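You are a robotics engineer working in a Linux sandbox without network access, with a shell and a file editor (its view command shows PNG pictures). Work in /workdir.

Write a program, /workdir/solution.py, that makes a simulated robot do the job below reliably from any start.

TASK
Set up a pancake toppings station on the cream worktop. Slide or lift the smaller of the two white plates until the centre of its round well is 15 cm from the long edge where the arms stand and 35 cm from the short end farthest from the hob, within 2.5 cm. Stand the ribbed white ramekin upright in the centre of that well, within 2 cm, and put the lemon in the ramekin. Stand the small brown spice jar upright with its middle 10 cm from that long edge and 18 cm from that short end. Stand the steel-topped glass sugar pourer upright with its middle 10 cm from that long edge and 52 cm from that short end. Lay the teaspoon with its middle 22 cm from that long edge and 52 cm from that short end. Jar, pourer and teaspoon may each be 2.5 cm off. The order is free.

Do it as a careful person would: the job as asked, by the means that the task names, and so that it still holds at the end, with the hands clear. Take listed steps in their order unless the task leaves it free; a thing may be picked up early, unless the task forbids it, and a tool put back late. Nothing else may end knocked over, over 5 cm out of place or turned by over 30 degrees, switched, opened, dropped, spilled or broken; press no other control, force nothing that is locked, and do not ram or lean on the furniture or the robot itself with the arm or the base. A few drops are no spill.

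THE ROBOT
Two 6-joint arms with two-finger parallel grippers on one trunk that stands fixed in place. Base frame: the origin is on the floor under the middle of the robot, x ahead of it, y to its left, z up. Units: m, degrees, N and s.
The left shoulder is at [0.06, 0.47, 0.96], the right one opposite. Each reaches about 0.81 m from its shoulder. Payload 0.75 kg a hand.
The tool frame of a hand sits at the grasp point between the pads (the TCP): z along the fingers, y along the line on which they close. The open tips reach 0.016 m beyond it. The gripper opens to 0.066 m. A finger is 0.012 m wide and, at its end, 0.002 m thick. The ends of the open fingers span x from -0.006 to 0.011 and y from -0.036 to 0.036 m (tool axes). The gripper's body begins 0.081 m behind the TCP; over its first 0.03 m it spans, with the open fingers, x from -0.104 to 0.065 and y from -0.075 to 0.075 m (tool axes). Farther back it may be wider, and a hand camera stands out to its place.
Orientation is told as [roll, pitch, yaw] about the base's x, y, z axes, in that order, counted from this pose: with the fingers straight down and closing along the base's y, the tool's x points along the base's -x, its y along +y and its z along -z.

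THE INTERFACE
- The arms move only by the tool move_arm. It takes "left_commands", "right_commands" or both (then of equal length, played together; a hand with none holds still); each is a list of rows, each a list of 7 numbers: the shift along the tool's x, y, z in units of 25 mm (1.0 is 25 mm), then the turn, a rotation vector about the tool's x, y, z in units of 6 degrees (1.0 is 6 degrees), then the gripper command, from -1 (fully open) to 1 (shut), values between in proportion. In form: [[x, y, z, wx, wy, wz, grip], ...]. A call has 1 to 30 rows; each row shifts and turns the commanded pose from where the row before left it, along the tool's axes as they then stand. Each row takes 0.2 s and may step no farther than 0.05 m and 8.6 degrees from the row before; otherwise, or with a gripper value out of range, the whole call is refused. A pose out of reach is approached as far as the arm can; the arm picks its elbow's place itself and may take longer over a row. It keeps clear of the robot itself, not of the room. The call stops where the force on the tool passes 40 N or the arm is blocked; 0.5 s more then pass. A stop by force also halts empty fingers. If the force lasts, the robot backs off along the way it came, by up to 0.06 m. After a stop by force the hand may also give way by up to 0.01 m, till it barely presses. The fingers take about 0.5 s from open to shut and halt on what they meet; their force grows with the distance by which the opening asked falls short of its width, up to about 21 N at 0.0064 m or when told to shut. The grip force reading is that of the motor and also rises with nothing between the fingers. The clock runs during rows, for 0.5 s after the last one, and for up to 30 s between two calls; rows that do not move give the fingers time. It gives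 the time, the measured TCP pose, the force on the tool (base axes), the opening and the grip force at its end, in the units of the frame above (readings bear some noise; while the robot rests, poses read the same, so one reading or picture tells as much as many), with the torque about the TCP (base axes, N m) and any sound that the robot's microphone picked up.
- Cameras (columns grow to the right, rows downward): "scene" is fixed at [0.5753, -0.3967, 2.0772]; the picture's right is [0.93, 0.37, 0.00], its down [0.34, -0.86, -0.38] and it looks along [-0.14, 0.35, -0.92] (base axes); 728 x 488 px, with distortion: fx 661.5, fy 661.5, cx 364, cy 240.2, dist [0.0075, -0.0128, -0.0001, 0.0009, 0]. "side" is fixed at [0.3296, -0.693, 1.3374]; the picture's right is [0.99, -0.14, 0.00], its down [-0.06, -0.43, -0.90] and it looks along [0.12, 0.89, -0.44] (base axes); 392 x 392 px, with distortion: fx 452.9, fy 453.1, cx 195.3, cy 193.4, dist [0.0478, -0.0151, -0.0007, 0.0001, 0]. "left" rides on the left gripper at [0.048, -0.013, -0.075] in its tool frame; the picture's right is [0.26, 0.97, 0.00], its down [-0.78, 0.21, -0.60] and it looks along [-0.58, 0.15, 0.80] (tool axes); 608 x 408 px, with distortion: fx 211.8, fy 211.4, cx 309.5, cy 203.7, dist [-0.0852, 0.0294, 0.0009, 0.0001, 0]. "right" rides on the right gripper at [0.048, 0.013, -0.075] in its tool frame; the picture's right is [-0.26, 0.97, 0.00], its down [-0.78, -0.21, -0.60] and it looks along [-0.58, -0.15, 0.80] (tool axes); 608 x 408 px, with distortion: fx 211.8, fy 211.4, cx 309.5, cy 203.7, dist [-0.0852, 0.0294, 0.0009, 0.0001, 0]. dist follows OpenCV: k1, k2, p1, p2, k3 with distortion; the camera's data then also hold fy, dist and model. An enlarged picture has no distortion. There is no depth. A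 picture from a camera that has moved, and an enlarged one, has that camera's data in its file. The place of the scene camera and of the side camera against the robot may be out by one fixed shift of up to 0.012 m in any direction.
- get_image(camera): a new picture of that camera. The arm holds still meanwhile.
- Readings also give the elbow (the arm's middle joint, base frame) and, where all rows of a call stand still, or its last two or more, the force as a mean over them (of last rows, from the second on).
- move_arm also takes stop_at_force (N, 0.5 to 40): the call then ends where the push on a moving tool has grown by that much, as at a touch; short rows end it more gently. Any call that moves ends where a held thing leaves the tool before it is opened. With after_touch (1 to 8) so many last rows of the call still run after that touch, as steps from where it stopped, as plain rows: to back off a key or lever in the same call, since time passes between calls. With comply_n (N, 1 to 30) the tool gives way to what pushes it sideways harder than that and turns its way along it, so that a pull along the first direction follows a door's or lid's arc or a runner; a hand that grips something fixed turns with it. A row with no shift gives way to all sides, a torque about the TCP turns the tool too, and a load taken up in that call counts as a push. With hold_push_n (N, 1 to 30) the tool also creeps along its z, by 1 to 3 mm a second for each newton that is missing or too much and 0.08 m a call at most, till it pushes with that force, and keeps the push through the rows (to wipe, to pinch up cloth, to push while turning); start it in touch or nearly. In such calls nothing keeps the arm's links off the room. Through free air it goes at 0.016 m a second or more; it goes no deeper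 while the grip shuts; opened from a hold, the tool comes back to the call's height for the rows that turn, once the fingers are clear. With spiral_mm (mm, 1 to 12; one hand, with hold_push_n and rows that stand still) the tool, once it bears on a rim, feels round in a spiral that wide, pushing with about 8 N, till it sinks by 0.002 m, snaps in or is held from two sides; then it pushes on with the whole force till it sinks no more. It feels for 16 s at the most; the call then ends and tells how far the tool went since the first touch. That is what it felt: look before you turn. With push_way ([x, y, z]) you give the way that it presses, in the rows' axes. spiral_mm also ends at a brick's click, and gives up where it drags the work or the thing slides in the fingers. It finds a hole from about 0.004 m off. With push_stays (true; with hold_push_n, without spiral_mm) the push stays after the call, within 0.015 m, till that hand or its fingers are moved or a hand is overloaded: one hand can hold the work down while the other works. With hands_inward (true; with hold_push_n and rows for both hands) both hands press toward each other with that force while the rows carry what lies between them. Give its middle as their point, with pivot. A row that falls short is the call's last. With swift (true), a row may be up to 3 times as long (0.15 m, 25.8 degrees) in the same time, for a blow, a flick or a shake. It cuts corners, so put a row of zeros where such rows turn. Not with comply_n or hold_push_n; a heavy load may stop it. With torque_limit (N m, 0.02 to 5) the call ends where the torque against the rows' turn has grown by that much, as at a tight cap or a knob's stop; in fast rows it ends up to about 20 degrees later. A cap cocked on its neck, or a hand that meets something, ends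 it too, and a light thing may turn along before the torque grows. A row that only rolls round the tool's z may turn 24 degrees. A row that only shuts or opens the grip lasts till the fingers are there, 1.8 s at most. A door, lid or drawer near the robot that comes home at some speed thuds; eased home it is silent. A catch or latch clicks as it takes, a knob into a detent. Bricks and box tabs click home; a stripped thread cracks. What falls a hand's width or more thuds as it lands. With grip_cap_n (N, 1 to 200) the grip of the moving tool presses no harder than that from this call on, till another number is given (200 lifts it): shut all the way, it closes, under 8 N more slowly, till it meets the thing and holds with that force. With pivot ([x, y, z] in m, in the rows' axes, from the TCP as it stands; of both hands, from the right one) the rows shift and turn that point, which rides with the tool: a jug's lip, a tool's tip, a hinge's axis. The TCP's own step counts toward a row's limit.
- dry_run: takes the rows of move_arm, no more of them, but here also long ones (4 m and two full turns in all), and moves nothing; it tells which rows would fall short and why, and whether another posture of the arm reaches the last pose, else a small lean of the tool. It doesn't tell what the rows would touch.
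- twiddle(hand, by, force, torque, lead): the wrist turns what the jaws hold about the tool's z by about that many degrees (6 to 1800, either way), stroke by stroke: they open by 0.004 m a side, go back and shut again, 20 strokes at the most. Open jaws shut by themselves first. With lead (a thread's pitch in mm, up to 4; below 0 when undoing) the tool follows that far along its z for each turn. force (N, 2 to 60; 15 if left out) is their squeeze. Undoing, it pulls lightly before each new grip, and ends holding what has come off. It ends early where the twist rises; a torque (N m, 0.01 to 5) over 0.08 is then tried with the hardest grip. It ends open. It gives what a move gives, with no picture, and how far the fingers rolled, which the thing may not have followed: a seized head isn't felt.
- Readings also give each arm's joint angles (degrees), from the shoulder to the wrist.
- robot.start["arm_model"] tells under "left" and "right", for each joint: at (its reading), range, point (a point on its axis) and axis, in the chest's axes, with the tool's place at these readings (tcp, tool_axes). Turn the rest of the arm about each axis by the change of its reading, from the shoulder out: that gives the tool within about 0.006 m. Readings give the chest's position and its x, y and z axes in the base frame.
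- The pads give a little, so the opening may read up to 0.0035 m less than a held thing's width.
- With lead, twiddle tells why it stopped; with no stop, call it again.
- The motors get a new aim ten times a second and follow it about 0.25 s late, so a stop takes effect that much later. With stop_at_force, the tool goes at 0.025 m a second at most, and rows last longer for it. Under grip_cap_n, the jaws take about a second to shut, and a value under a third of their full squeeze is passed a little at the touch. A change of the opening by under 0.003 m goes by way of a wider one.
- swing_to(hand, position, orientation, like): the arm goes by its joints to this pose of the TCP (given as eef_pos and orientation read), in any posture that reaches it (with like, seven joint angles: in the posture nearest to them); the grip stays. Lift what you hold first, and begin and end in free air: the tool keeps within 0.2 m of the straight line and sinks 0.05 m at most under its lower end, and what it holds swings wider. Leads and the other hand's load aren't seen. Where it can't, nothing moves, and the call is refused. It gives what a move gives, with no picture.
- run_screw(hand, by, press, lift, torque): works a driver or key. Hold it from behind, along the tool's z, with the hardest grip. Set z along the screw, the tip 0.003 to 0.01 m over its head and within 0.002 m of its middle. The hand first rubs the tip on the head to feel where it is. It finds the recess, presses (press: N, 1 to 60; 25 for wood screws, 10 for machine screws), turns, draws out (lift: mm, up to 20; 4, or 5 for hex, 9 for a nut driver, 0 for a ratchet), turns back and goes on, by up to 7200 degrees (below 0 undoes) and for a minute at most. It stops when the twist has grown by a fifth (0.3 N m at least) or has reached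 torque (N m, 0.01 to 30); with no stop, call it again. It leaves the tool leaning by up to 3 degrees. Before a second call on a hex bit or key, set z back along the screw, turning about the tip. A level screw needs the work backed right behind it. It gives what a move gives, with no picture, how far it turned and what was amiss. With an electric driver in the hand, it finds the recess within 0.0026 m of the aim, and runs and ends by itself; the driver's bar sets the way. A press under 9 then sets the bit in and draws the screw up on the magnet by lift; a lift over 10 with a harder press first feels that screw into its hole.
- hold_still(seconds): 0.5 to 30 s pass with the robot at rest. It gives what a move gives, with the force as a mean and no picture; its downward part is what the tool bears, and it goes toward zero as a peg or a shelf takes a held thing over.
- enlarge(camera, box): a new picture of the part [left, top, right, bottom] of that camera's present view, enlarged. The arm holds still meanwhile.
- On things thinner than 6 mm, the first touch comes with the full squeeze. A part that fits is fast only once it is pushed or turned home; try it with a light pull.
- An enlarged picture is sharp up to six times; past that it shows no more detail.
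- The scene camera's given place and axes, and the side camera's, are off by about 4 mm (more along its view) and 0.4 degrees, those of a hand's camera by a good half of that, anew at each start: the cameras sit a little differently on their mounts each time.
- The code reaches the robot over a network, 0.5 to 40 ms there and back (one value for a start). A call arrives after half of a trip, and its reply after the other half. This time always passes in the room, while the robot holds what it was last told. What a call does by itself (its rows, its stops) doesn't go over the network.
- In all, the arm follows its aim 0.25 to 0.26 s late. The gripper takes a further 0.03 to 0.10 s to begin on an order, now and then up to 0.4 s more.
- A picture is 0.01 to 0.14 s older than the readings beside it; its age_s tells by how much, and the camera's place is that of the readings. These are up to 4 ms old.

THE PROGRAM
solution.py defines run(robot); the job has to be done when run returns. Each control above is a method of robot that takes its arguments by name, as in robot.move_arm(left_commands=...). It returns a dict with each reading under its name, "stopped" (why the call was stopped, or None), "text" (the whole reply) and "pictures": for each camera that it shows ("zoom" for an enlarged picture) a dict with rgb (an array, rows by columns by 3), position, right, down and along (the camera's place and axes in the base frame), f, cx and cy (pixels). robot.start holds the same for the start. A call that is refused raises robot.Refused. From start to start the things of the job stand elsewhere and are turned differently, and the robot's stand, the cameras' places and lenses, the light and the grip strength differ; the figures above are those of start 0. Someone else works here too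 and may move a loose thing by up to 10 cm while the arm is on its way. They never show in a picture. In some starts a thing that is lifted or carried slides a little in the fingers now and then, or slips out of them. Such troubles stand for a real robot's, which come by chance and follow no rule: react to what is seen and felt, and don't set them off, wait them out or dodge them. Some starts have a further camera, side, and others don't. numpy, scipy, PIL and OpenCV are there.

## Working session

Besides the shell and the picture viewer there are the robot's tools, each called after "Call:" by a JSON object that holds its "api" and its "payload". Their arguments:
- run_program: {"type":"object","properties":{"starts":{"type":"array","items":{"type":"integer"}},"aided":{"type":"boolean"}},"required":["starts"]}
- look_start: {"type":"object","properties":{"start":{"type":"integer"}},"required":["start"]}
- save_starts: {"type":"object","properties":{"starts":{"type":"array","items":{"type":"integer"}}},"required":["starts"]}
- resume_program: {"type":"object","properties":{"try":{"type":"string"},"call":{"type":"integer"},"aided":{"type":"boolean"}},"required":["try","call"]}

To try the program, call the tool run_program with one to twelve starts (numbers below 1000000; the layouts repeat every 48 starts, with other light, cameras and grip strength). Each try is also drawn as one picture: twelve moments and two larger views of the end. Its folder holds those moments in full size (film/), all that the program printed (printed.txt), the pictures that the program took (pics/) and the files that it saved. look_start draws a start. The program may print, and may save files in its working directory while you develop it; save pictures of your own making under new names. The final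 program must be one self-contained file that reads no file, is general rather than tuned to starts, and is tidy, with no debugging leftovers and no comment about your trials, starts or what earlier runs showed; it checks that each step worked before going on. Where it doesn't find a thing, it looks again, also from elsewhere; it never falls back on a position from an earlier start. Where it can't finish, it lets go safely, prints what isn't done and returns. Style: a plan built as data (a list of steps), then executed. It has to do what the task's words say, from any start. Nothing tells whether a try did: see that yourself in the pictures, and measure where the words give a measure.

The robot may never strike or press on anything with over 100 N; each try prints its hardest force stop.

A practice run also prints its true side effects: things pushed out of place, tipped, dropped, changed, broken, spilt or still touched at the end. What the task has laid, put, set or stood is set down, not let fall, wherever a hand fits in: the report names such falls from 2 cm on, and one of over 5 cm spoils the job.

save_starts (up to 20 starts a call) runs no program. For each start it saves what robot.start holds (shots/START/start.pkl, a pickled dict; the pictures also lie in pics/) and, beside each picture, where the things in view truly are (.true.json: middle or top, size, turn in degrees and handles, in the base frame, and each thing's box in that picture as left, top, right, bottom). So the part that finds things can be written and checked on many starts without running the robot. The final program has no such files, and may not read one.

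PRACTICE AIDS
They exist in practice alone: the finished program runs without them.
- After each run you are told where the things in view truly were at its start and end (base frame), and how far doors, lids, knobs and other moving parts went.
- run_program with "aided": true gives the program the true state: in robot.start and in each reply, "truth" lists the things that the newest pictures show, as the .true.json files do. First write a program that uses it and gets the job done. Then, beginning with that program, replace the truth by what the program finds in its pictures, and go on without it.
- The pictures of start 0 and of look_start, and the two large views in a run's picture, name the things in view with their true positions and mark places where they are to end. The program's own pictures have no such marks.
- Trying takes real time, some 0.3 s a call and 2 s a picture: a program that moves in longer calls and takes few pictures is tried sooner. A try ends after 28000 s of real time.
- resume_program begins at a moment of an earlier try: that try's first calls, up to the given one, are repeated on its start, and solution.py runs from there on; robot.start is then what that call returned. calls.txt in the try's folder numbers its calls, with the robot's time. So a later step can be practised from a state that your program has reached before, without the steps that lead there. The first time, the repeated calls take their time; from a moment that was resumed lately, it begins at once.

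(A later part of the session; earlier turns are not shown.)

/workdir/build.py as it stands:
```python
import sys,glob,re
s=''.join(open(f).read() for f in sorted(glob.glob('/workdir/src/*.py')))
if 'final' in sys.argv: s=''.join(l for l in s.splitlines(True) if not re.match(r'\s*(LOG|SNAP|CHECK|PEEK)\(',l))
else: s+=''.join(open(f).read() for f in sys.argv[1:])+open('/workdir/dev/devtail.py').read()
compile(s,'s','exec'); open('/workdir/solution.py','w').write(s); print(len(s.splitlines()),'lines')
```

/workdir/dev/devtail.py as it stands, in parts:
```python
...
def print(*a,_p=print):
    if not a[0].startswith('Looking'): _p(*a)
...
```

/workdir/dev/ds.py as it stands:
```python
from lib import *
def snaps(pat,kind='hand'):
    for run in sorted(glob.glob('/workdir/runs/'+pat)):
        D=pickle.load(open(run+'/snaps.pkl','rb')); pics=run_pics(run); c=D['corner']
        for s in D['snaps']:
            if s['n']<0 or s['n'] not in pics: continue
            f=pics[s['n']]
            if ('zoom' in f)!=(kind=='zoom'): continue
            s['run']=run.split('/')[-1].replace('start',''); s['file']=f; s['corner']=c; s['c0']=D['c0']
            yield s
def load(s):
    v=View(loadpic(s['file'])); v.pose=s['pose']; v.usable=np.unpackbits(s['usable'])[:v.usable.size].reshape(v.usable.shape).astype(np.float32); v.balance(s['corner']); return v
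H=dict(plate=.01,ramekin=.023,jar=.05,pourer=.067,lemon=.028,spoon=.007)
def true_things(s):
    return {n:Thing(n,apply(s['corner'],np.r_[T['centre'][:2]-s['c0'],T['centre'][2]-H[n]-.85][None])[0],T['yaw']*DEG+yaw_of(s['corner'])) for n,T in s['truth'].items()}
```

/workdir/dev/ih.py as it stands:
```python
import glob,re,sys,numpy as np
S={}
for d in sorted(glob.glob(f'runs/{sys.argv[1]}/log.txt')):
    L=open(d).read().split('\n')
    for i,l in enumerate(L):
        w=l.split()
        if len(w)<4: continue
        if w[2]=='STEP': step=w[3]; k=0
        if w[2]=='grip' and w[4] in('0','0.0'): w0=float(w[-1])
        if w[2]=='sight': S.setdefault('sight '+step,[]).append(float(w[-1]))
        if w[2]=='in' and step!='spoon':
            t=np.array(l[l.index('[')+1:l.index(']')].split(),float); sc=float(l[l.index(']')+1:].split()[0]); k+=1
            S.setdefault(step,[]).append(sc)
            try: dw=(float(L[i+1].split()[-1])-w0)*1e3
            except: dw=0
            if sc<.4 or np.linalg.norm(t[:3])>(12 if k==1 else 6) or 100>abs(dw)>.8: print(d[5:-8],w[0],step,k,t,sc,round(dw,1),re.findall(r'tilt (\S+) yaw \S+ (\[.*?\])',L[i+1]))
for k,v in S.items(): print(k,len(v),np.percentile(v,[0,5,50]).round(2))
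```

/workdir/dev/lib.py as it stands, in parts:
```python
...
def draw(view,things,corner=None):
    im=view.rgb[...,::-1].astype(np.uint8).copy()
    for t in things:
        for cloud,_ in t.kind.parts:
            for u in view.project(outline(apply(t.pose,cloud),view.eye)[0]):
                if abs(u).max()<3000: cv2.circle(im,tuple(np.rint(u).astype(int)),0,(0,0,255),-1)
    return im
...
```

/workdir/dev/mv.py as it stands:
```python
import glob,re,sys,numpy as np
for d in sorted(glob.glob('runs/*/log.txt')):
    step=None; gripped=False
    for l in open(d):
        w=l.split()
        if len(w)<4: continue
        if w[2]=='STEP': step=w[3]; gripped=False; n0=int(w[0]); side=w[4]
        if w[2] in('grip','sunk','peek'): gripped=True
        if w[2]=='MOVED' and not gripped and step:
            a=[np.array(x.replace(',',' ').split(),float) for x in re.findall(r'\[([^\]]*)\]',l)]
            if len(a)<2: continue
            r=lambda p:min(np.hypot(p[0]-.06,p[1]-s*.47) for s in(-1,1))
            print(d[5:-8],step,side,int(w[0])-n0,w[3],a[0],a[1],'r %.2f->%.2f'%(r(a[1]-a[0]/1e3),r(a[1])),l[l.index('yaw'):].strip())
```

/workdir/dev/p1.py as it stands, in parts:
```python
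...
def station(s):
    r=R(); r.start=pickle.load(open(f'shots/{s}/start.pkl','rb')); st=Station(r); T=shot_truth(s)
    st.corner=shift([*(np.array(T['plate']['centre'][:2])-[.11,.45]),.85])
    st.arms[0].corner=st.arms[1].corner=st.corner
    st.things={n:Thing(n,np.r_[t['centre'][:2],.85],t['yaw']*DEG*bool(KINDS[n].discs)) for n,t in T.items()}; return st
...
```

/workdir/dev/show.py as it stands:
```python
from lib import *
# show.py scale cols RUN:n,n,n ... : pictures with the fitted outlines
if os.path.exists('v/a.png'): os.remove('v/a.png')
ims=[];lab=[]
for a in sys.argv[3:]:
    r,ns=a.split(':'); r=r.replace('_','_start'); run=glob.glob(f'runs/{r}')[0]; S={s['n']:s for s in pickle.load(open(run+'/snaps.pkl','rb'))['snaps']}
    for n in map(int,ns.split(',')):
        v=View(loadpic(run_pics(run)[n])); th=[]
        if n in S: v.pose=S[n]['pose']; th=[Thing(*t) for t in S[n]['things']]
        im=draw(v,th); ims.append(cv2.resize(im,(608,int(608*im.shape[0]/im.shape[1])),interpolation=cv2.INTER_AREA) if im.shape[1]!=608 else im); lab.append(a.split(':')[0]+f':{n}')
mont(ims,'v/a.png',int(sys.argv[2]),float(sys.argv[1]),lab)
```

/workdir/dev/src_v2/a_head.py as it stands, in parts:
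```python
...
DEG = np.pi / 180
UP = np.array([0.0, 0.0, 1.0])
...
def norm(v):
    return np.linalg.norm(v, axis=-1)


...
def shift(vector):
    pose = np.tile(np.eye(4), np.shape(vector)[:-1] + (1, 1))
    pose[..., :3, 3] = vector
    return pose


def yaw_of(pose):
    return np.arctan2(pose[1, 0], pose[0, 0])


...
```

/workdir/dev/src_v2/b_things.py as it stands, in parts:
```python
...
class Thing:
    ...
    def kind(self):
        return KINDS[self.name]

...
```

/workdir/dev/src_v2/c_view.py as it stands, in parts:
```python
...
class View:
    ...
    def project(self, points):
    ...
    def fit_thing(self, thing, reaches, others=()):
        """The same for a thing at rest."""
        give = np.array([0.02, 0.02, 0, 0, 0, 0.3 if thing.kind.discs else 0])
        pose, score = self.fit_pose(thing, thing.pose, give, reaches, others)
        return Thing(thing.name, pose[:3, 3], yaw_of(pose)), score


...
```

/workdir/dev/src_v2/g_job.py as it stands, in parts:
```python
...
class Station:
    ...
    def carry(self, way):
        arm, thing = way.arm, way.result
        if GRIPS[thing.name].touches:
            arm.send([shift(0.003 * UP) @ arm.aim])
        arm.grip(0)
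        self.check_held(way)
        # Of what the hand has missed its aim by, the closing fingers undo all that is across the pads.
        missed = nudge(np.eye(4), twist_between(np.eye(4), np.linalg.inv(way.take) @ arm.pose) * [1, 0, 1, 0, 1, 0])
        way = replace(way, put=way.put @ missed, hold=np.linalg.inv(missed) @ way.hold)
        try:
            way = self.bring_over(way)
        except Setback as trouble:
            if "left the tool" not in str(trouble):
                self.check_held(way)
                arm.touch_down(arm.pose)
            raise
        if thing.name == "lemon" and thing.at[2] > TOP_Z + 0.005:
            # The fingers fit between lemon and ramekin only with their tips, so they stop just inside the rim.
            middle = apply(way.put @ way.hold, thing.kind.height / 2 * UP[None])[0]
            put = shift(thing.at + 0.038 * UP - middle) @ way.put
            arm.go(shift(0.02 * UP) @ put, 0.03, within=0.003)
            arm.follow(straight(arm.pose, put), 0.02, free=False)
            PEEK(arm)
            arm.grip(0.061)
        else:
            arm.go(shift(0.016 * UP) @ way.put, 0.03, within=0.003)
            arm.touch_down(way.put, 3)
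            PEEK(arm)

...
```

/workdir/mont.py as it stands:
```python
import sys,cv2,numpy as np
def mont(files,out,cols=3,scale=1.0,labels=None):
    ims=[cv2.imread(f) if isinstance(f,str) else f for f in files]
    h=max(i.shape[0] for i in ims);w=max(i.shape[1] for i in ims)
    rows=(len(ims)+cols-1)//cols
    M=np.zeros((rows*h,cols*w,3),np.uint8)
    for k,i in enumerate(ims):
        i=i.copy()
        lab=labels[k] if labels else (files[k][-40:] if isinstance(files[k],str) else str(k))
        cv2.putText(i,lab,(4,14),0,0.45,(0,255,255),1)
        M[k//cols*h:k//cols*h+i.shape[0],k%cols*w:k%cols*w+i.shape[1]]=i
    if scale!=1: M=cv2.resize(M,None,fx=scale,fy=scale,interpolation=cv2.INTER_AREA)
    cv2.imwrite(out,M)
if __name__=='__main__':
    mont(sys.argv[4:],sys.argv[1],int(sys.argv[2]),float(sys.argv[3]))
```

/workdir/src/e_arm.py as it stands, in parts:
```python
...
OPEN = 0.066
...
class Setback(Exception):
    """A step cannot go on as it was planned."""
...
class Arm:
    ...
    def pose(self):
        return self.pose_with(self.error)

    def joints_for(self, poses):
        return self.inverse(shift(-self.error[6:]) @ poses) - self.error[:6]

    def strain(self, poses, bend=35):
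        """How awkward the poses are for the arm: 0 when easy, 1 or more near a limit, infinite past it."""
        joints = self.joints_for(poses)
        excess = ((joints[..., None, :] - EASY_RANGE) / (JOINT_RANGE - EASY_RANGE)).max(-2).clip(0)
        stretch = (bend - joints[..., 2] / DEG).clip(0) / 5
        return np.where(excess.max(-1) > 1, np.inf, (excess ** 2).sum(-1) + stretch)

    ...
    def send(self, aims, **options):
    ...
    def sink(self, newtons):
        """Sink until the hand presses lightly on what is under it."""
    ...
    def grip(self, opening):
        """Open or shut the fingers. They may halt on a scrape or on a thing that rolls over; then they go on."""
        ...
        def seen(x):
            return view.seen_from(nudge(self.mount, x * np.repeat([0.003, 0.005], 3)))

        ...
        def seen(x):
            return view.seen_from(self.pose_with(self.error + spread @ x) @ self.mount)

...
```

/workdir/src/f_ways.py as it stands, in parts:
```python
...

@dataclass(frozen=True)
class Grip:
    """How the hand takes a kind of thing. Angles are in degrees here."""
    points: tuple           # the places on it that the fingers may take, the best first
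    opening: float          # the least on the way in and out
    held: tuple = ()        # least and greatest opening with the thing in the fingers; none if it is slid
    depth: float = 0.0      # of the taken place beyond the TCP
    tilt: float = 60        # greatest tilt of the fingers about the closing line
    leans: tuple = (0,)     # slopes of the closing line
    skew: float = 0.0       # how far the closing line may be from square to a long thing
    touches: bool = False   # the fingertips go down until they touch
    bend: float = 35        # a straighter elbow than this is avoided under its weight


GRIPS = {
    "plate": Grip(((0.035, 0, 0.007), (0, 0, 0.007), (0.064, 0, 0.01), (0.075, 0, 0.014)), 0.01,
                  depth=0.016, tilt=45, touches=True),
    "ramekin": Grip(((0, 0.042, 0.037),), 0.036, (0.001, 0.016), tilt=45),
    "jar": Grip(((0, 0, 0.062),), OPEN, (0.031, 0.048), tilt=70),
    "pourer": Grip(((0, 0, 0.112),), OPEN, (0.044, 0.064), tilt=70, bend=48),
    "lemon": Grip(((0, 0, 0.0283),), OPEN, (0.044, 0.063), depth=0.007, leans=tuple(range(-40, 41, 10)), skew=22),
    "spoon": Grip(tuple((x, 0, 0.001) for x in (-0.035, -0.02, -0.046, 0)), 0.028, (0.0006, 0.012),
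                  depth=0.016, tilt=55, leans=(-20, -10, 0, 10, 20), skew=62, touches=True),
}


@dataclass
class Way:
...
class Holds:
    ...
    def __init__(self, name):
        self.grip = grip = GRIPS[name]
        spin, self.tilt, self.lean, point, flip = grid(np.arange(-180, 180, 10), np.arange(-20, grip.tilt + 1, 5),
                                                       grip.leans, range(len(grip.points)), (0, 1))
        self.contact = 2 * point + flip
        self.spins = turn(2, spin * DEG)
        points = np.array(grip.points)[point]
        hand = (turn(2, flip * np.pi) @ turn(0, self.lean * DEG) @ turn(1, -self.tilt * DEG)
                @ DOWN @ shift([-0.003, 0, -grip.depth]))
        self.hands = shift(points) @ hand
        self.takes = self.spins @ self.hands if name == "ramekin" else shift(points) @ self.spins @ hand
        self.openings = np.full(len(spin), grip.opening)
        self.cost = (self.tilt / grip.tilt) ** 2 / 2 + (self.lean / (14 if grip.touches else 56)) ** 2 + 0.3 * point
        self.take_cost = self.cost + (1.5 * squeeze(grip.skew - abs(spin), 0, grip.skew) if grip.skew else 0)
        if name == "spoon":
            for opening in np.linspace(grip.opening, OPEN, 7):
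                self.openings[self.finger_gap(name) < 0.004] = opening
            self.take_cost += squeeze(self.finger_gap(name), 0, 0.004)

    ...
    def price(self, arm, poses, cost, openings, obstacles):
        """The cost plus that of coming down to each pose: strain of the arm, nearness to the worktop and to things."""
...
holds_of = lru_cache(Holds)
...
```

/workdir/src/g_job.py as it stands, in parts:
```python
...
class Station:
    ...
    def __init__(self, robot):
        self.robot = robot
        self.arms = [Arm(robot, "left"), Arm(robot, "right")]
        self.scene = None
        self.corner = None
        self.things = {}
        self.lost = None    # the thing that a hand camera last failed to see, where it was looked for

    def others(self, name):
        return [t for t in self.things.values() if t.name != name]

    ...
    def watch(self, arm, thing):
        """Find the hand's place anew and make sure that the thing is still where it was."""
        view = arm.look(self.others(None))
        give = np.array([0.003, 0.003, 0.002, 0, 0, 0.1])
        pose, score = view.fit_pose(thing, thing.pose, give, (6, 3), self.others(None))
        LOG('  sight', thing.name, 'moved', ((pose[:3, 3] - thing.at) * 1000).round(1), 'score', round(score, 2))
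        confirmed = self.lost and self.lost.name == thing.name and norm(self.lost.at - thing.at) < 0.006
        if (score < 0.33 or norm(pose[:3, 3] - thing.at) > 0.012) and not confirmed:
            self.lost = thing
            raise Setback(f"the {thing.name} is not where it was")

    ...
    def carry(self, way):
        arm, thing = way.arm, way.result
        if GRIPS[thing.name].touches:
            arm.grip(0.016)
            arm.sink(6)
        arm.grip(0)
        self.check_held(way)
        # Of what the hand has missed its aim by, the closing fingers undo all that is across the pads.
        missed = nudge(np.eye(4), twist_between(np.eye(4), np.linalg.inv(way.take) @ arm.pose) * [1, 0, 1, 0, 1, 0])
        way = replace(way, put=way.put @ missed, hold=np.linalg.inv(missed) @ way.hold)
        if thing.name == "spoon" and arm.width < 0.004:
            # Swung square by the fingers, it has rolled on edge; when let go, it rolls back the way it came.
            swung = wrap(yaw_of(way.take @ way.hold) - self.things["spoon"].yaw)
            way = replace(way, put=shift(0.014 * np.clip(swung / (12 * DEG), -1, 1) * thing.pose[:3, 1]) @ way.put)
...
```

```bash
cd /workdir && cat > /tmp/e.py <<'EOF'
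import sys; sys.path.append('dev'); from ed import *
sub('f','GRIPS = {','@dataclass\nclass Way','''GRIPS = {
    "plate": Grip({(0.035, 0, 0.007): 0, (0, 0, 0.007): 0.3, (0.064, 0, 0.01): 0.6, (0.075, 0, 0.014): 1.2}, 0.01,
                  depth=0.016, tilt=45, touches=True),
    "ramekin": Grip({(0, 0.042, 0.037): 0}, 0.036, (0.001, 0.016), tilt=45),
    "jar": Grip({(0, 0, 0.062): 0}, OPEN, (0.031, 0.048), tilt=70),
    "pourer": Grip({(0, 0, 0.112): 0}, OPEN, (0.044, 0.064), tilt=70, bend=48),
    "lemon": Grip({(0, 0, 0.0283): 0}, OPEN, (0.044, 0.063), depth=0.007, leans=tuple(range(-40, 41, 10)), skew=22),
    "spoon": Grip({(-0.035, 0, 0.001): 0, (-0.02, 0, 0.001): 0.3, (0, 0, 0.001): 0.6, (-0.046, 0, 0.001): 1}, 0.028,
                  (0.0006, 0.012), depth=0.016, tilt=55, leans=(-20, -10, 0, 10, 20), skew=62, touches=True),
}


''')
rep('f','points: tuple           # the places on it that the fingers may take, the best first','points: dict            # the places on it that the fingers may take, each with its cost')
rep('f','points = np.array(grip.points)[point]','points = np.array(list(grip.points))[point]')
rep('f',''' ** 2 + 0.3 * point
''',''' ** 2
        self.cost += np.array(list(grip.points.values()))[point]
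''')
rep('g','''            arm.grip(0.016)
            arm.sink(6)
''','''            arm.send([shift(0.003 * UP) @ arm.aim])
            arm.grip(0.016)
            arm.sink(5)
''')
rep('g','self.lost = None    # the thing that a hand camera last failed to see, where it was looked for','self.lost = []      # the things that a hand camera has failed to see, where they were looked for')
sub('g','        confirmed = self.lost','            raise Setback(f"the {thing.name} is not where','''        false_alarms = sum(t.name == thing.name and norm(t.at - thing.at) < 0.006 for t in self.lost)
        if score * (norm(pose[:3, 3] - thing.at) < 0.012) < 0.44 - 0.25 * false_alarms:
            self.lost.append(thing)
''')
EOF
python3 /tmp/e.py; python3 build.py;  (OMP_NUM_THREADS=1 python3 dev/p1.py - 10 15 21 > /tmp/pa.txt & OMP_NUM_THREADS=1 python3 dev/p1.py - 12 28 16 > /tmp/pb.txt; wait; sort -n /tmp/pa.txt /tmp/pb.txt)
```

```text
1446 lines
10  spo* l9.2 pla r0.7 spo l0.4 pou l0.6 ram r0.8 jar r0.0 lem r2.1  7.6
12  spo* l6.5 pla r0.2 spo l0.5 pou l0.3 ram r0.3 jar r0.0 lem r1.0  12.9
15  pla r0.8 spo* r7.5 spo l0.7 pou l2.8 ram r0.3 jar r0.0 lem r1.1  18.2
16  pla* r0.0 spo* r2.8 pla r0.1 spo l0.7 pou l2.3 ram r0.3 jar r0.0 lem r0.9  25.0
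21  pla* r0.1 pou* l0.3 spo l6.5 pla r0.1 pou l0.5 ram r0.3 jar r0.0 lem r1.1  11.7
28  pla r0.2 pou l0.1 spo l7.7 ram r0.3 jar r0.0 lem r1.0  24.4
```

Call:
{"api": "run_program", "payload": {"starts": [13,14,15,17,18,19,20,21,22,23,25,28], "aided": true}}

```text
start 13: the program ran to its end; ended at 300 s after 208 calls; force stops 0; side effects: none; picture: runs/014_start13/film.png
truly, at the start (base frame, m): side plate middle [0.41, 0.15, 0.86], turned 180.0 degrees; island worktop top [0.68, 0.5, 0.85], turned 180.0 degrees; ramekin middle [0.397, -0.137, 0.873], turned -110.0 degrees; spice jar middle [0.517, -0.25, 0.9], turned -176.0 degrees; sugar pourer middle [0.487, 0.326, 0.917], turned -173.0 degrees; lemon middle [0.675, -0.206, 0.878], turned 167.0 degrees; teaspoon middle [0.602, 0.126, 0.857], turned -90.0 degrees; lid middle [0.517, -0.25, 0.944], turned -176.0 degrees
truly, at the end (base frame, m): side plate middle [0.457, 0.051, 0.86], turned -179.0 degrees; island worktop top [0.68, 0.5, 0.85], turned 180.0 degrees; ramekin middle [0.454, 0.047, 0.879], turned -102.0 degrees; spice jar middle [0.402, -0.117, 0.9], turned -155.0 degrees; sugar pourer middle [0.401, 0.22, 0.917], turned 168.0 degrees; lemon middle [0.453, 0.048, 0.895], turned -124.0 degrees; teaspoon middle [0.523, 0.218, 0.857], turned 3.0 degrees; lid middle [0.402, -0.117, 0.944], turned -155.0 degrees

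start 14: the program ran to its end; ended at 369 s after 234 calls; force stops 0; side effects: none; picture: runs/014_start14/film.png
truly, at the start (base frame, m): side plate middle [0.41, 0.15, 0.86], turned -180.0 degrees; island worktop top [0.68, 0.5, 0.85], turned -180.0 degrees; ramekin middle [0.499, -0.128, 0.873], turned -133.0 degrees; spice jar middle [0.532, -0.256, 0.9], turned 107.0 degrees; sugar pourer middle [0.619, 0.229, 0.917], turned 20.0 degrees; lemon middle [0.698, -0.095, 0.878], turned 166.0 degrees; teaspoon middle [0.539, 0.121, 0.857], turned -90.0 degrees; lid middle [0.532, -0.256, 0.944], turned 107.0 degrees
truly, at the end (base frame, m): side plate middle [0.451, 0.047, 0.86], turned 179.0 degrees; island worktop top [0.68, 0.5, 0.85], turned -180.0 degrees; ramekin middle [0.451, 0.054, 0.879], turned -107.0 degrees; spice jar middle [0.532, -0.256, 0.9], turned 107.0 degrees; sugar pourer middle [0.399, 0.217, 0.917], turned 10.0 degrees; lemon middle [0.452, 0.051, 0.895], turned -156.0 degrees; teaspoon middle [0.522, 0.22, 0.857], turned -100.0 degrees; lid middle [0.532, -0.256, 0.944], turned 107.0 degrees
Not done: the jar is not at its place.

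start 15: the program ran to its end; ended at 567 s after 324 calls; force stops 50, the hardest at 40 N; side effects: none; picture: runs/014_start15/film.png
truly, at the start (base frame, m): side plate middle [0.46, 0.0, 0.86], turned -180.0 degrees; island worktop top [0.73, 0.35, 0.85], turned -180.0 degrees; ramekin middle [0.422, -0.298, 0.873], turned -42.0 degrees; spice jar middle [0.49, -0.409, 0.9], turned 62.0 degrees; sugar pourer middle [0.68, 0.11, 0.917], turned -160.0 degrees; lemon middle [0.636, -0.346, 0.878], turned -97.0 degrees; teaspoon middle [0.616, -0.149, 0.857], turned -90.0 degrees; lid middle [0.49, -0.409, 0.944], turned 62.0 degrees
truly, at the end (base frame, m): side plate middle [0.501, -0.098, 0.86], turned 180.0 degrees; island worktop top [0.73, 0.35, 0.85], turned -180.0 degrees; ramekin middle [0.498, -0.096, 0.879], turned -14.0 degrees; spice jar middle [0.448, -0.269, 0.9], turned 80.0 degrees; sugar pourer middle [0.448, 0.073, 0.917], turned 165.0 degrees; lemon middle [0.498, -0.094, 0.897], turned -100.0 degrees; teaspoon middle [0.616, -0.149, 0.857], turned -90.0 degrees; lid middle [0.448, -0.269, 0.944], turned 80.0 degrees; bottle cap middle [0.455, 0.465, 1.056], turned 162.0 degrees; batter bottle middle [0.455, 0.465, 0.956], turned 162.0 degrees
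Not done: the spoon is not at its place.

start 17: the program ran to its end; ended at 296 s after 203 calls; force stops 0; side effects: none; picture: runs/014_start17/film.png
truly, at the start (base frame, m): side plate middle [0.41, 0.05, 0.86], turned -180.0 degrees; island worktop top [0.68, 0.4, 0.85], turned -180.0 degrees; ramekin middle [0.345, -0.306, 0.873], turned 54.0 degrees; spice jar middle [0.493, -0.254, 0.9], turned 15.0 degrees; sugar pourer middle [0.501, 0.237, 0.917], turned -111.0 degrees; lemon middle [0.588, -0.21, 0.878], turned -156.0 degrees; teaspoon middle [0.587, 0.134, 0.857], turned -90.0 degrees; lid middle [0.493, -0.254, 0.944], turned 15.0 degrees
truly, at the end (base frame, m): side plate middle [0.452, -0.046, 0.86], turned -180.0 degrees; island worktop top [0.68, 0.4, 0.85], turned -180.0 degrees; ramekin middle [0.447, -0.047, 0.879], turned 75.0 degrees; spice jar middle [0.404, -0.219, 0.9], turned 25.0 degrees; sugar pourer middle [0.399, 0.116, 0.917], turned -119.0 degrees; lemon middle [0.445, -0.047, 0.896], turned -135.0 degrees; teaspoon middle [0.521, 0.116, 0.857], turned 10.0 degrees; lid middle [0.404, -0.219, 0.944], turned 25.0 degrees; bottle cap middle [0.405, 0.515, 1.056], turned 162.0 degrees; batter bottle middle [0.405, 0.515, 0.956], turned 162.0 degrees

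start 18: the program ran to its end; ended at 320 s after 217 calls; force stops 0; side effects: none; picture: runs/014_start18/film.png
truly, at the start (base frame, m): side plate middle [0.41, 0.15, 0.86], turned -180.0 degrees; island worktop top [0.68, 0.5, 0.85], turned -180.0 degrees; ramekin middle [0.437, -0.123, 0.873], turned -26.0 degrees; spice jar middle [0.446, -0.229, 0.9], turned -136.0 degrees; sugar pourer middle [0.671, 0.229, 0.917], turned -29.0 degrees; lemon middle [0.648, -0.245, 0.878], turned -134.0 degrees; teaspoon middle [0.617, 0.101, 0.857], turned -90.0 degrees; lid middle [0.446, -0.229, 0.944], turned -136.0 degrees
truly, at the end (base frame, m): side plate middle [0.453, 0.048, 0.86], turned -179.0 degrees; island worktop top [0.68, 0.5, 0.85], turned -180.0 degrees; ramekin middle [0.451, 0.057, 0.879], turned 9.0 degrees; spice jar middle [0.4, -0.121, 0.9], turned -126.0 degrees; sugar pourer middle [0.4, 0.221, 0.917], turned -39.0 degrees; lemon middle [0.449, 0.059, 0.91], turned -128.0 degrees; teaspoon middle [0.524, 0.215, 0.857], turned -79.0 degrees; lid middle [0.4, -0.121, 0.944], turned -126.0 degrees

start 19: the program ran to its end; ended at 287 s after 197 calls; force stops 0; side effects: none; picture: runs/014_start19/film.png
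truly, at the start (base frame, m): side plate middle [0.41, 0.05, 0.86], turned -180.0 degrees; island worktop top [0.68, 0.4, 0.85], turned -180.0 degrees; ramekin middle [0.366, -0.298, 0.873], turned 86.0 degrees; spice jar middle [0.464, -0.328, 0.9], turned -37.0 degrees; sugar pourer middle [0.514, 0.263, 0.917], turned 89.0 degrees; lemon middle [0.672, -0.276, 0.878], turned -113.0 degrees; teaspoon middle [0.561, 0.056, 0.857], turned -90.0 degrees; lid middle [0.464, -0.328, 0.944], turned -37.0 degrees
truly, at the end (base frame, m): side plate middle [0.455, -0.044, 0.86], turned 180.0 degrees; island worktop top [0.68, 0.4, 0.85], turned -180.0 degrees; ramekin middle [0.45, -0.043, 0.879], turned 103.0 degrees; spice jar middle [0.399, -0.22, 0.9], turned -18.0 degrees; sugar pourer middle [0.4, 0.126, 0.917], turned 68.0 degrees; lemon middle [0.452, -0.044, 0.895], turned -94.0 degrees; teaspoon middle [0.526, 0.117, 0.857], turned -17.0 degrees; lid middle [0.399, -0.22, 0.944], turned -18.0 degrees; bottle cap middle [0.405, 0.515, 1.056], turned 162.0 degrees; batter bottle middle [0.405, 0.515, 0.956], turned 162.0 degrees

start 20: the program ran to its end; ended at 286 s after 198 calls; force stops 0; side effects: none; picture: runs/014_start20/film.png
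truly, at the start (base frame, m): side plate middle [0.41, 0.0, 0.86], turned -180.0 degrees; island worktop top [0.68, 0.35, 0.85], turned -180.0 degrees; ramekin middle [0.424, -0.341, 0.873], turned -16.0 degrees; spice jar middle [0.501, -0.242, 0.9], turned -128.0 degrees; sugar pourer middle [0.511, 0.24, 0.917], turned -131.0 degrees; lemon middle [0.546, -0.414, 0.878], turned -2.0 degrees; teaspoon middle [0.589, -0.018, 0.857], turned -90.0 degrees; bottle cap middle [0.405, 0.465, 1.056], turned 162.0 degrees; batter bottle middle [0.405, 0.465, 0.956], turned 162.0 degrees; lid middle [0.501, -0.242, 0.944], turned -128.0 degrees; pancake maker heat dial middle [0.456, 0.792, 0.894], turned to 0.0 degrees (shut 0.0, open 180.0); pancake middle [0.609, 0.74, 0.917]; dinner plate middle [0.705, 0.35, 0.861], turned -180.0 degrees; pancake maker middle [0.609, 0.745, 0.883], turned 163.0 degrees
truly, at the end (base frame, m): side plate middle [0.447, -0.1, 0.86], turned -173.0 degrees; island worktop top [0.68, 0.35, 0.85], turned -180.0 degrees; ramekin middle [0.447, -0.101, 0.879], turned 7.0 degrees; spice jar middle [0.401, -0.268, 0.9], turned -126.0 degrees; sugar pourer middle [0.399, 0.067, 0.917], turned -151.0 degrees; lemon middle [0.446, -0.1, 0.895], turned 49.0 degrees; teaspoon middle [0.524, 0.058, 0.857], turned -24.0 degrees; lid middle [0.401, -0.268, 0.944], turned -126.0 degrees; bottle cap middle [0.405, 0.465, 1.056], turned 162.0 degrees; batter bottle middle [0.405, 0.465, 0.956], turned 162.0 degrees
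truly, parts that move: pancake maker heat dial turns from 0 (shut) to 180 (open) degrees: 0 at the start, 0 to 0 on the way, 0 at the end

start 21: the program ran to its end; ended at 586 s after 365 calls; force stops 0; side effects: none; picture: runs/014_start21/film.png
truly, at the start (base frame, m): side plate middle [0.46, 0.0, 0.86], turned 180.0 degrees; island worktop top [0.73, 0.35, 0.85], turned 180.0 degrees; ramekin middle [0.438, -0.376, 0.873], turned -180.0 degrees; spice jar middle [0.555, -0.332, 0.9], turned -36.0 degrees; sugar pourer middle [0.561, 0.206, 0.917], turned 131.0 degrees; lemon middle [0.722, -0.363, 0.878], turned -147.0 degrees; teaspoon middle [0.615, -0.058, 0.857], turned -90.0 degrees; lid middle [0.555, -0.332, 0.944], turned -36.0 degrees
truly, at the end (base frame, m): side plate middle [0.501, -0.1, 0.86], turned -179.0 degrees; island worktop top [0.73, 0.35, 0.85], turned 180.0 degrees; ramekin middle [0.499, -0.099, 0.879], turned -166.0 degrees; spice jar middle [0.452, -0.269, 0.9], turned -26.0 degrees; sugar pourer middle [0.449, 0.075, 0.917], turned 101.0 degrees; lemon middle [0.501, -0.101, 0.895], turned -118.0 degrees; teaspoon middle [0.575, 0.068, 0.857], turned -57.0 degrees; lid middle [0.452, -0.269, 0.944], turned -26.0 degrees; bottle cap middle [0.455, 0.465, 1.056], turned 162.0 degrees; batter bottle middle [0.455, 0.465, 0.956], turned 162.0 degrees

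start 22: the program ran to its end; ended at 294 s after 200 calls; force stops 0; side effects: none; picture: runs/014_start22/film.png
truly, at the start (base frame, m): side plate middle [0.41, 0.05, 0.86], turned -180.0 degrees; island worktop top [0.68, 0.4, 0.85], turned -180.0 degrees; ramekin middle [0.349, -0.344, 0.873], turned -40.0 degrees; spice jar middle [0.607, -0.228, 0.9], turned -143.0 degrees; sugar pourer middle [0.596, 0.206, 0.917], turned 64.0 degrees; lemon middle [0.657, -0.325, 0.878], turned -15.0 degrees; teaspoon middle [0.539, 0.034, 0.857], turned -90.0 degrees; lid middle [0.607, -0.228, 0.944], turned -143.0 degrees
truly, at the end (base frame, m): side plate middle [0.451, -0.046, 0.86], turned -174.0 degrees; island worktop top [0.68, 0.4, 0.85], turned -180.0 degrees; ramekin middle [0.452, -0.047, 0.879], turned -22.0 degrees; spice jar middle [0.403, -0.219, 0.9], turned -134.0 degrees; sugar pourer middle [0.4, 0.122, 0.917], turned 44.0 degrees; lemon middle [0.449, -0.044, 0.896], turned 11.0 degrees; teaspoon middle [0.527, 0.123, 0.857], turned -91.0 degrees; lid middle [0.403, -0.219, 0.944], turned -134.0 degrees; bottle cap middle [0.405, 0.515, 1.056], turned 162.0 degrees; batter bottle middle [0.405, 0.515, 0.956], turned 162.0 degrees

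start 23: the program ran to its end; ended at 350 s after 233 calls; force stops 0; side effects: none; picture: runs/014_start23/film.png
truly, at the start (base frame, m): side plate middle [0.41, 0.05, 0.86], turned 180.0 degrees; island worktop top [0.68, 0.4, 0.85], turned 180.0 degrees; ramekin middle [0.392, -0.298, 0.873], turned -39.0 degrees; spice jar middle [0.522, -0.326, 0.9], turned -142.0 degrees; sugar pourer middle [0.498, 0.246, 0.917], turned -167.0 degrees; lemon middle [0.62, -0.255, 0.878], turned -159.0 degrees; teaspoon middle [0.539, -0.065, 0.857], turned -90.0 degrees; lid middle [0.522, -0.326, 0.944], turned -142.0 degrees
truly, at the end (base frame, m): side plate middle [0.451, -0.046, 0.86], turned -180.0 degrees; island worktop top [0.68, 0.4, 0.85], turned 180.0 degrees; ramekin middle [0.45, -0.05, 0.879], turned -19.0 degrees; spice jar middle [0.401, -0.22, 0.9], turned -122.0 degrees; sugar pourer middle [0.399, 0.119, 0.917], turned 174.0 degrees; lemon middle [0.447, -0.049, 0.896], turned -131.0 degrees; teaspoon middle [0.526, 0.117, 0.857], turned -16.0 degrees; lid middle [0.401, -0.22, 0.944], turned -122.0 degrees; bottle cap middle [0.405, 0.515, 1.056], turned 162.0 degrees; batter bottle middle [0.405, 0.515, 0.956], turned 162.0 degrees

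start 25: the program ran to its end; ended at 336 s after 208 calls; force stops 1, the hardest at 40 N; side effects: none; picture: runs/014_start25/film.png
truly, at the start (base frame, m): side plate middle [0.41, 0.1, 0.86], turned 180.0 degrees; island worktop top [0.68, 0.45, 0.85], turned 180.0 degrees; ramekin middle [0.43, -0.183, 0.873], turned -154.0 degrees; spice jar middle [0.6, -0.234, 0.9], turned 88.0 degrees; sugar pourer middle [0.618, 0.141, 0.917], turned 149.0 degrees; lemon middle [0.684, -0.121, 0.878], turned 7.0 degrees; teaspoon middle [0.601, -0.015, 0.857], turned -90.0 degrees; lid middle [0.6, -0.234, 0.944], turned 88.0 degrees
truly, at the end (base frame, m): side plate middle [0.454, 0.004, 0.86], turned -180.0 degrees; island worktop top [0.68, 0.45, 0.85], turned 180.0 degrees; ramekin middle [0.455, 0.002, 0.879], turned -148.0 degrees; spice jar middle [0.404, -0.17, 0.9], turned 108.0 degrees; sugar pourer middle [0.411, 0.161, 0.917], turned 129.0 degrees; lemon middle [0.454, 0.001, 0.896], turned 25.0 degrees; teaspoon middle [0.518, 0.164, 0.857], turned -84.0 degrees; lid middle [0.404, -0.17, 0.944], turned 108.0 degrees; bottle cap middle [0.405, 0.565, 1.056], turned 162.0 degrees

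start 28: the program ran to its end; ended at 316 s after 200 calls; force stops 0; side effects: none; picture: runs/014_start28/film.png
truly, at the start (base frame, m): side plate middle [0.41, 0.05, 0.86], turned -180.0 degrees; island worktop top [0.68, 0.4, 0.85], turned -180.0 degrees; ramekin middle [0.385, -0.261, 0.873], turned -76.0 degrees; spice jar middle [0.588, -0.323, 0.9], turned -109.0 degrees; sugar pourer middle [0.577, 0.208, 0.917], turned -116.0 degrees; lemon middle [0.648, -0.204, 0.878], turned 27.0 degrees; teaspoon middle [0.601, -0.057, 0.857], turned -90.0 degrees; lid middle [0.588, -0.323, 0.944], turned -109.0 degrees
truly, at the end (base frame, m): side plate middle [0.453, -0.048, 0.86], turned 179.0 degrees; island worktop top [0.68, 0.4, 0.85], turned -180.0 degrees; ramekin middle [0.453, -0.049, 0.879], turned -72.0 degrees; spice jar middle [0.403, -0.219, 0.9], turned -92.0 degrees; sugar pourer middle [0.403, 0.12, 0.917], turned -136.0 degrees; lemon middle [0.448, -0.046, 0.896], turned 42.0 degrees; teaspoon middle [0.53, 0.117, 0.857], turned -67.0 degrees; lid middle [0.403, -0.219, 0.944], turned -92.0 degrees; bottle cap middle [0.405, 0.515, 1.056], turned 162.0 degrees; batter bottle middle [0.405, 0.515, 0.956], turned 162.0 degrees
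```

```bash
cd /workdir; ./sm '014*' x; python3 dev/mv.py | grep 014; python3 dev/ih.py '014*' | grep -v ramekin
```

```text
014_13 12:plaL 35:spoL 76:pouL 107:ramR 142:jarR 171:lemR 
    RESULT pla 7 jar 4 pou 1 spo 4 ram 5 lem 1/t19 z 0.895
014_14 12:plaL 41:pouL 79:spoL 123:plaL 153:ramR 191:lemR 
    RESULT pla 3 jar 190 pou 3 spo 2 ram 7 lem 3/t29 z 0.895
014_15 12:plaR 38:pouL !the arm does not get on 86:pouL !the hand finds nothing to bear 122:pouL !the arm does not get on 160:pouL !the arm does not get on 196:pouL 229:ramR 262:jarR 291:lemR 
    RESULT pla 2 jar 2 pou 4 spo 224 ram 4 lem 2/t37 z 0.897
014_17 12:plaR 36:pouL <37 pou -96 -26 0> !unseen 43:spoL 80:pouL 109:ramR 142:jarR 172:lemR 
    RESULT pla 4 jar 4 pou 4 spo 4 ram 5 lem 2/t18 z 0.896
014_18 12:plaL !unseen 25:plaL 48:pouL 84:spoL 121:ramR 152:jarR 181:lemR 
    RESULT pla 4 jar 1 pou 1 spo 6 ram 9 lem 3/t25 z 0.91
014_19 12:plaR 35:spoL 71:pouL 101:ramR 134:jarR 163:lemR 
    RESULT pla 8 jar 1 pou 6 spo 7 ram 5 lem 2/t25 z 0.895
014_20 12:plaR 34:spoL 71:pouL 102:ramR 136:jarR 166:lemR 
    RESULT pla 3 jar 2 pou 3 spo 13 ram 1 lem 1/t20 z 0.895
014_21 12:plaR 35:pouL 67:spoL <72 spo -51 -57 0> !unseen 78:spoR !unseen 91:spoR 125:spoL !miss 149:spoL 187:plaR 210:plaR 233:pouL 268:ramR 303:jarR 332:lemR 
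    RESULT pla 1 jar 2 pou 5 spo 5 ram 2 lem 3/t29 z 0.895
014_22 12:plaL 35:spoL <40 spo -12 89 0> !unseen 46:plaR 68:pouL 99:ramR 134:jarR 166:lemR 
    RESULT pla 4 jar 3 pou 2 spo 8 ram 1 lem 4/t35 z 0.896
014_23 12:plaR 35:spoL 72:plaR !unseen 83:plaR 106:pouL 135:ramR 168:jarR 200:lemR 
    RESULT pla 4 jar 1 pou 1 spo 7 ram 4 lem 3/t25 z 0.896
014_25 12:plaR 36:pouL 68:spoL 107:ramR 140:jarR 172:lemR 
    RESULT pla 6 jar 4 pou 14 spo 6 ram 2 lem 1/t35 z 0.896
014_28 12:plaR 35:pouL 66:spoL 104:ramR 137:jarR 168:lemR 
    RESULT pla 4 jar 3 pou 3 spo 10 ram 1 lem 6/t35 z 0.896
014_start17 pourer left 1 pourer [-96. -26.   0.] [0.405 0.211 0.917] r 0.50->0.43 yaw -111.0 -109.0 tilt 0
014_start21 spoon left 5 spoon [-51. -57.   0.] [ 0.564 -0.115  0.857] r 0.69->0.62 yaw -90.0 -96.0 tilt 13
014_start22 spoon left 5 spoon [-12.  89.   0.] [0.527 0.123 0.857] r 0.65->0.58 yaw -90.0 -91.0 tilt 5
014_start15 178 pourer 1 [  3.  -0. -12.   0.  22.  -0.] 0.47 0.0 [('1', '[0.867, 1.003]')]
014_start15 213 pourer 2 [-6.  0. 12. -1. -8.  1.] 0.68 0.0 [('1', '[0.881, 1.016]')]
014_start15 276 jar 1 [-1. -0. -0.  0.  0.  0.] 0.39 0.0 [('0', '[0.871, 0.971]')]
014_start21 249 pourer 1 [-10.  -1.  14.   0.  -7.  -0.] 0.51 0.0 [('1', '[0.875, 1.011]')]
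014_start25 155 jar 1 [-0. -0. -0. -0. -1.  0.] 0.32 0.0 [('0', '[0.875, 0.975]')]
014_start25 157 jar 2 [-0. -0.  0. -0. -0.  0.] 0.35 0.0 [('0', '[0.877, 0.978]')]
014_start25 159 jar 3 [-0.  0.  0. -0. -0.  0.] 0.36 0.0 [('0', '[0.877, 0.977]')]
014_start25 161 jar 4 [ 1.  0. -0.  0.  0. -0.] 0.36 0.0 [('0', '[0.876, 0.977]')]
sight plate 56 [0.38 0.41 0.66]
sight spoon 43 [0.   0.44 0.52]
sight pourer 52 [0.   0.46 0.68]
pourer 51 [0.47 0.52 0.61]
sight jar 33 [0.52 0.58 0.7 ]
jar 36 [0.32 0.36 0.6 ]
sight lemon 36 [0.47 0.53 0.64]
lemon 59 [0.42 0.46 0.59]
```

```bash
cd /workdir && ./lg '014*start14' 'cand jar|SURVEY' 0 45; W=170 ./lg '014*start15' 'STEP|SURVEY|STOP|mv|peek|look' 37 60 | sed 's/(left hand).*//; s/ n [0-9].* e / e /' | tail -n +2 | grep -vE '^4[0-9] (mv|look)'; python3 dev/show.py 1 2 014_14:$(grep -m1 enlarge runs/014_start14/calls.txt | awk '{print $1}')
```

```text
== runs/014_start14
6 cand jar [0.519 -0.232 0.85] 0.43 0.28
6 cand jar [0.529 -0.255 0.85] 0.38 0.55
12 cand jar [0.528 -0.254 0.85] 0.41 0.48
12 cand jar [0.488 -0.239 0.85] 0.35 0.35
12 cand jar [0.528 -0.254 0.85] 0.25 0.48
12 SURVEY plate [111 450 0] e[1 0] ramekin [200 172 0] e[1 0] pourer [320 529 0] e[1 0] lemon [395 206 0] e[-3 1] y4 spoon [240 422 0] e[1 1] y-0
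35 cand jar [0.521 -0.235 0.85] 0.44 0.3
35 cand jar [0.529 -0.255 0.85] 0.36 0.55
41 cand jar [0.516 -0.251 0.85] 0.42 0.32
41 cand jar [0.489 -0.24 0.85] 0.36 0.35
41 cand jar [0.455 -0.23 0.85] 0.26 0.0
41 SURVEY plate [93 328 0] e[0 0] ramekin [200 172 0] e[1 0] pourer [320 529 0] e[1 0] lemon [395 206 0] e[-3 1] y4 spoon [240 421 0] e[1 0] y-0
38 SURVEY plate [151 353 0] e[0 1] ramekin [72 154 0] e[0 2] jar [140 41 0] e[0 0] pourer [330 561 0] e[0 1] lemon [286 102 0] e[0 -2] y2 spoon [266 302 0] e[0 1] y-0
38 STEP pourer left cost 2.6 to [0.1 0.52] skew 50 x 10 op 66 | tilt 65 lean 0 q[-24 -31 45 -59 27 71] | tilt 65 lean 0 q[-28 -34 51 -63 86 107]
39 mv l [0.639 0.162 1.049] err [1 0 -9.4 -0.3 1.4 -0.1] q [-21 -48 61 -58 32 70] lead [-0 -1 6] h [1 -1] F [-17 7 -1]
49 peek pourer [0.68, 0.11, 0.917] tilt 0 yaw -160.0 [0.85, 0.985] hand [0.681 0.109 0.964] w 0.0659
51 mv l [0.683 0.107 0.988] err [-0.8 -1.1 -16.4 1.2 1.3 -0.4] q [-24 -31 41 -52 31 63] lead [2 2 24] h [-1 -1] F [-2 -0 -11]
52 mv l [0.683 0.107 0.988] err [2.3 -0.1 -11.8 0.3 0.5 0.1] q [-24 -31 41 -54 30 65] lead [-0 2 36] h [-1 1] F [33 -14 -10]
53 mv l [0.683 0.107 0.988] err [1.1 0.4 -12.9 0.3 1.1 0.1] q [-24 -31 42 -53 30 64] lead [-2 2 49] h [-1 1] F [29 -13 -15]
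54 STOPPED [-12.4, 5.0, -2.7] [0.9, 1.0, 2.8] row 4 
55 STOPPED [5.2, -2.4, 0.3] [0.5, 1.3, 1.4] row 6 
56 STOPPED [4.3, -2.3, -1.4] [0.7, 1.2, 1.1] row 7 
57 STOPPED [-11.1, 3.7, -1.5] [0.3, 0.5, 0.6] row 4 
58 STOPPED [5.5, -2.9, 0.7] [0.3, 1.5, 1.2] row 4 
59 mv l [0.683 0.107 0.988] err [3.1 1 -7.7 0.8 0.2 0.4] q [-24 -31 41 -52 30 63] lead [-5 1 56] h [-1 -0.7] F [23 -12 -20]
60 STOPPED [-2.7, 1.4, 0.1] [-0.1, 0.2, 0.1] row 3 
```

```bash
cd /workdir && cat > dev/s7.py <<'EOF'
from ds import *
# crops of a thing in the first scene picture of each run
n=sys.argv[1]; ims=[];lab=[];seen=set()
for p in sys.argv[2:]:
  for s in snaps(p,'zoom'):
    if s['run'] in seen: continue
    seen.add(s['run']); v=load(s); T=true_things(s); t=T[n]; f,sc=v.fit_thing(t,(5,3,2),T.values()); u=v.project(t.at+t.kind.height*.6*UP).astype(int)
    ims.append(cv2.resize(cv2.getRectSubPix(draw(v,[f]),(64,64),tuple(map(float,u))),None,fx=2.4,fy=2.4)); lab.append(f"{s['run']} {sc:.2f}")
mont(ims,'v/a.png',8,1,lab)
EOF
python3 dev/s7.py jar '014*' '012*'
```

```text
(no output)
```

View /workdir/v/a.png

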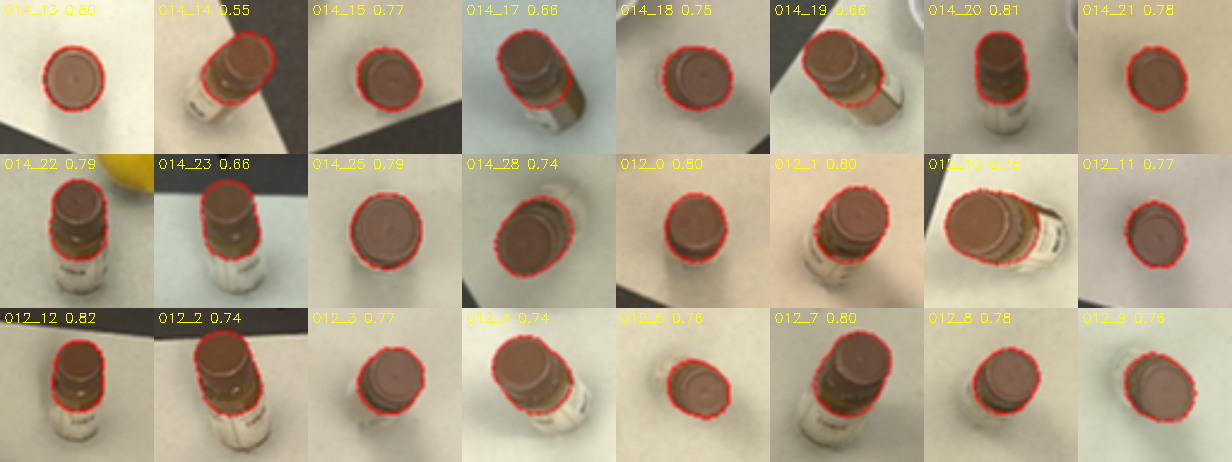

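```bash
cd /workdir && ./lg '014*start15' 'peek pourer|SETB' 60 229 | sed -E 's/peek pourer//; s/yaw [^ ]*//; s/hand.*//' | tr '\n' ';'; echo; cat > dev/p2.py <<'EOF'
from p1 import *
import lib
lib.WORST_COST=40
for s in map(int,sys.argv[1:]):
    st=station(s); t=st.things['spoon']; h=holds_of('spoon'); takes=t.pose@h.takes; print(s,t.at)
    for arm in st.arms:
        for O in([],st.others('spoon')):
            c=h.price(arm,takes,h.take_cost,h.openings,O); k=c.argmin()
            if np.isfinite(c[k]): print('  ',arm.side,len(O),'cost %.1f own %.1f strain %.1f'%(c[k],h.take_cost[k],arm.strain(takes[k])),'tilt',h.tilt[k],'lean',h.lean[k],'spin',round(yaw_of(h.spins[k])/DEG),'pt',h.contact[k]//2,(arm.joints_for(takes[k])/DEG).round())
EOF
python3 dev/p2.py 10 15 21; python3 -c "
import pickle; m=pickle.load(open('/workdir/shots/0/start.pkl','rb'))['arm_model']['left']; print(m['range'])"
```

```text
== runs/014_start15;66  [0.681, 0.11, 0.932] tilt 1  [0.864, 1.0] ;82  [0.671, 0.114, 0.917] tilt 0  [0.85, 0.985] ;82 SETBACK the arm does not get on;98  [0.671, 0.114, 0.917] tilt 0  [0.85, 0.985] ;120  [0.668, 0.126, 0.917] tilt 0  [0.85, 0.985] ;120 SETBACK the ;133  [0.668, 0.126, 0.917] tilt 0  [0.85, 0.985] ;141  [0.67, 0.125, 0.938] tilt 0  [0.87, 1.006] ;157  [0.657, 0.124, 0.917] tilt 0  [0.85, 0.985] ;157 SETBACK the arm does not get on;171  [0.657, 0.124, 0.917] tilt 0  [0.85, 0.985] ;178  [0.658, 0.126, 0.935] tilt 1  [0.867, 1.003] ;193  [0.648, 0.129, 0.917] tilt 0  [0.85, 0.985] ;193 SETBACK the arm does not get on;207  [0.648, 0.129, 0.917] tilt 0  [0.85, 0.985] ;211  [0.648, 0.128, 0.938] tilt 1  [0.87, 1.006] ;213  [0.582, 0.105, 0.948] tilt 1  [0.881, 1.016] ;215  [0.513, 0.091, 0.95] tilt 0  [0.882, 1.018] ;217  [0.448, 0.073, 0.948] tilt 0  [0.88, 1.015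] ;223  [0.448, 0.073, 0.918] tilt 1  [0.85, 0.986] ;226  [0.448, 0.073, 0.917] tilt 0  [0.85, 0.985] ;
10 [ 0.619 -0.036  0.85 ]
   left 0 cost 1.9 own 1.0 strain 0.4 tilt 50 lean 0 spin 40 pt 0 [-37. -22.  39. -22.  26.  29.]
   left 5 cost 6.0 own 2.4 strain 2.0 tilt 40 lean 10 spin 40 pt 3 [-40. -20.  29.   2.  40.  13.]
   right 0 cost 1.6 own 1.4 strain 0.2 tilt 45 lean 0 spin -30 pt 2 [ 32. -23.  38.  32.  39. -47.]
   right 5 cost 1.6 own 1.4 strain 0.2 tilt 45 lean 0 spin -30 pt 2 [ 32. -23.  38.  32.  39. -47.]
15 [ 0.616 -0.149  0.85 ]
   right 0 cost 0.5 own 0.4 strain 0.1 tilt 40 lean 0 spin -20 pt 0 [ 24. -28.  44.  37.  50. -64.]
   right 5 cost 0.5 own 0.4 strain 0.1 tilt 40 lean 0 spin -20 pt 0 [ 24. -28.  44.  37.  50. -64.]
21 [ 0.615 -0.058  0.85 ]
   left 0 cost 2.7 own 1.0 strain 1.1 tilt 50 lean 0 spin 40 pt 0 [-39. -19.  32. -17.  29.  22.]
   right 0 cost 1.0 own 0.7 strain 0.3 tilt 45 lean 0 spin -30 pt 0 [ 33. -22.  36.  30.  39. -44.]
   right 5 cost 1.8 own 1.1 strain 0.3 tilt 45 lean 0 spin -20 pt 2 [ 28. -23.  38.  40.  47. -63.]
[[-175.0, 175.0], [-104.0, 70.0], [0.0, 0.0], [2.0, 178.0], [-175.0, 175.0], [-105.0, 126.0], [-175.0, 175.0]]
```

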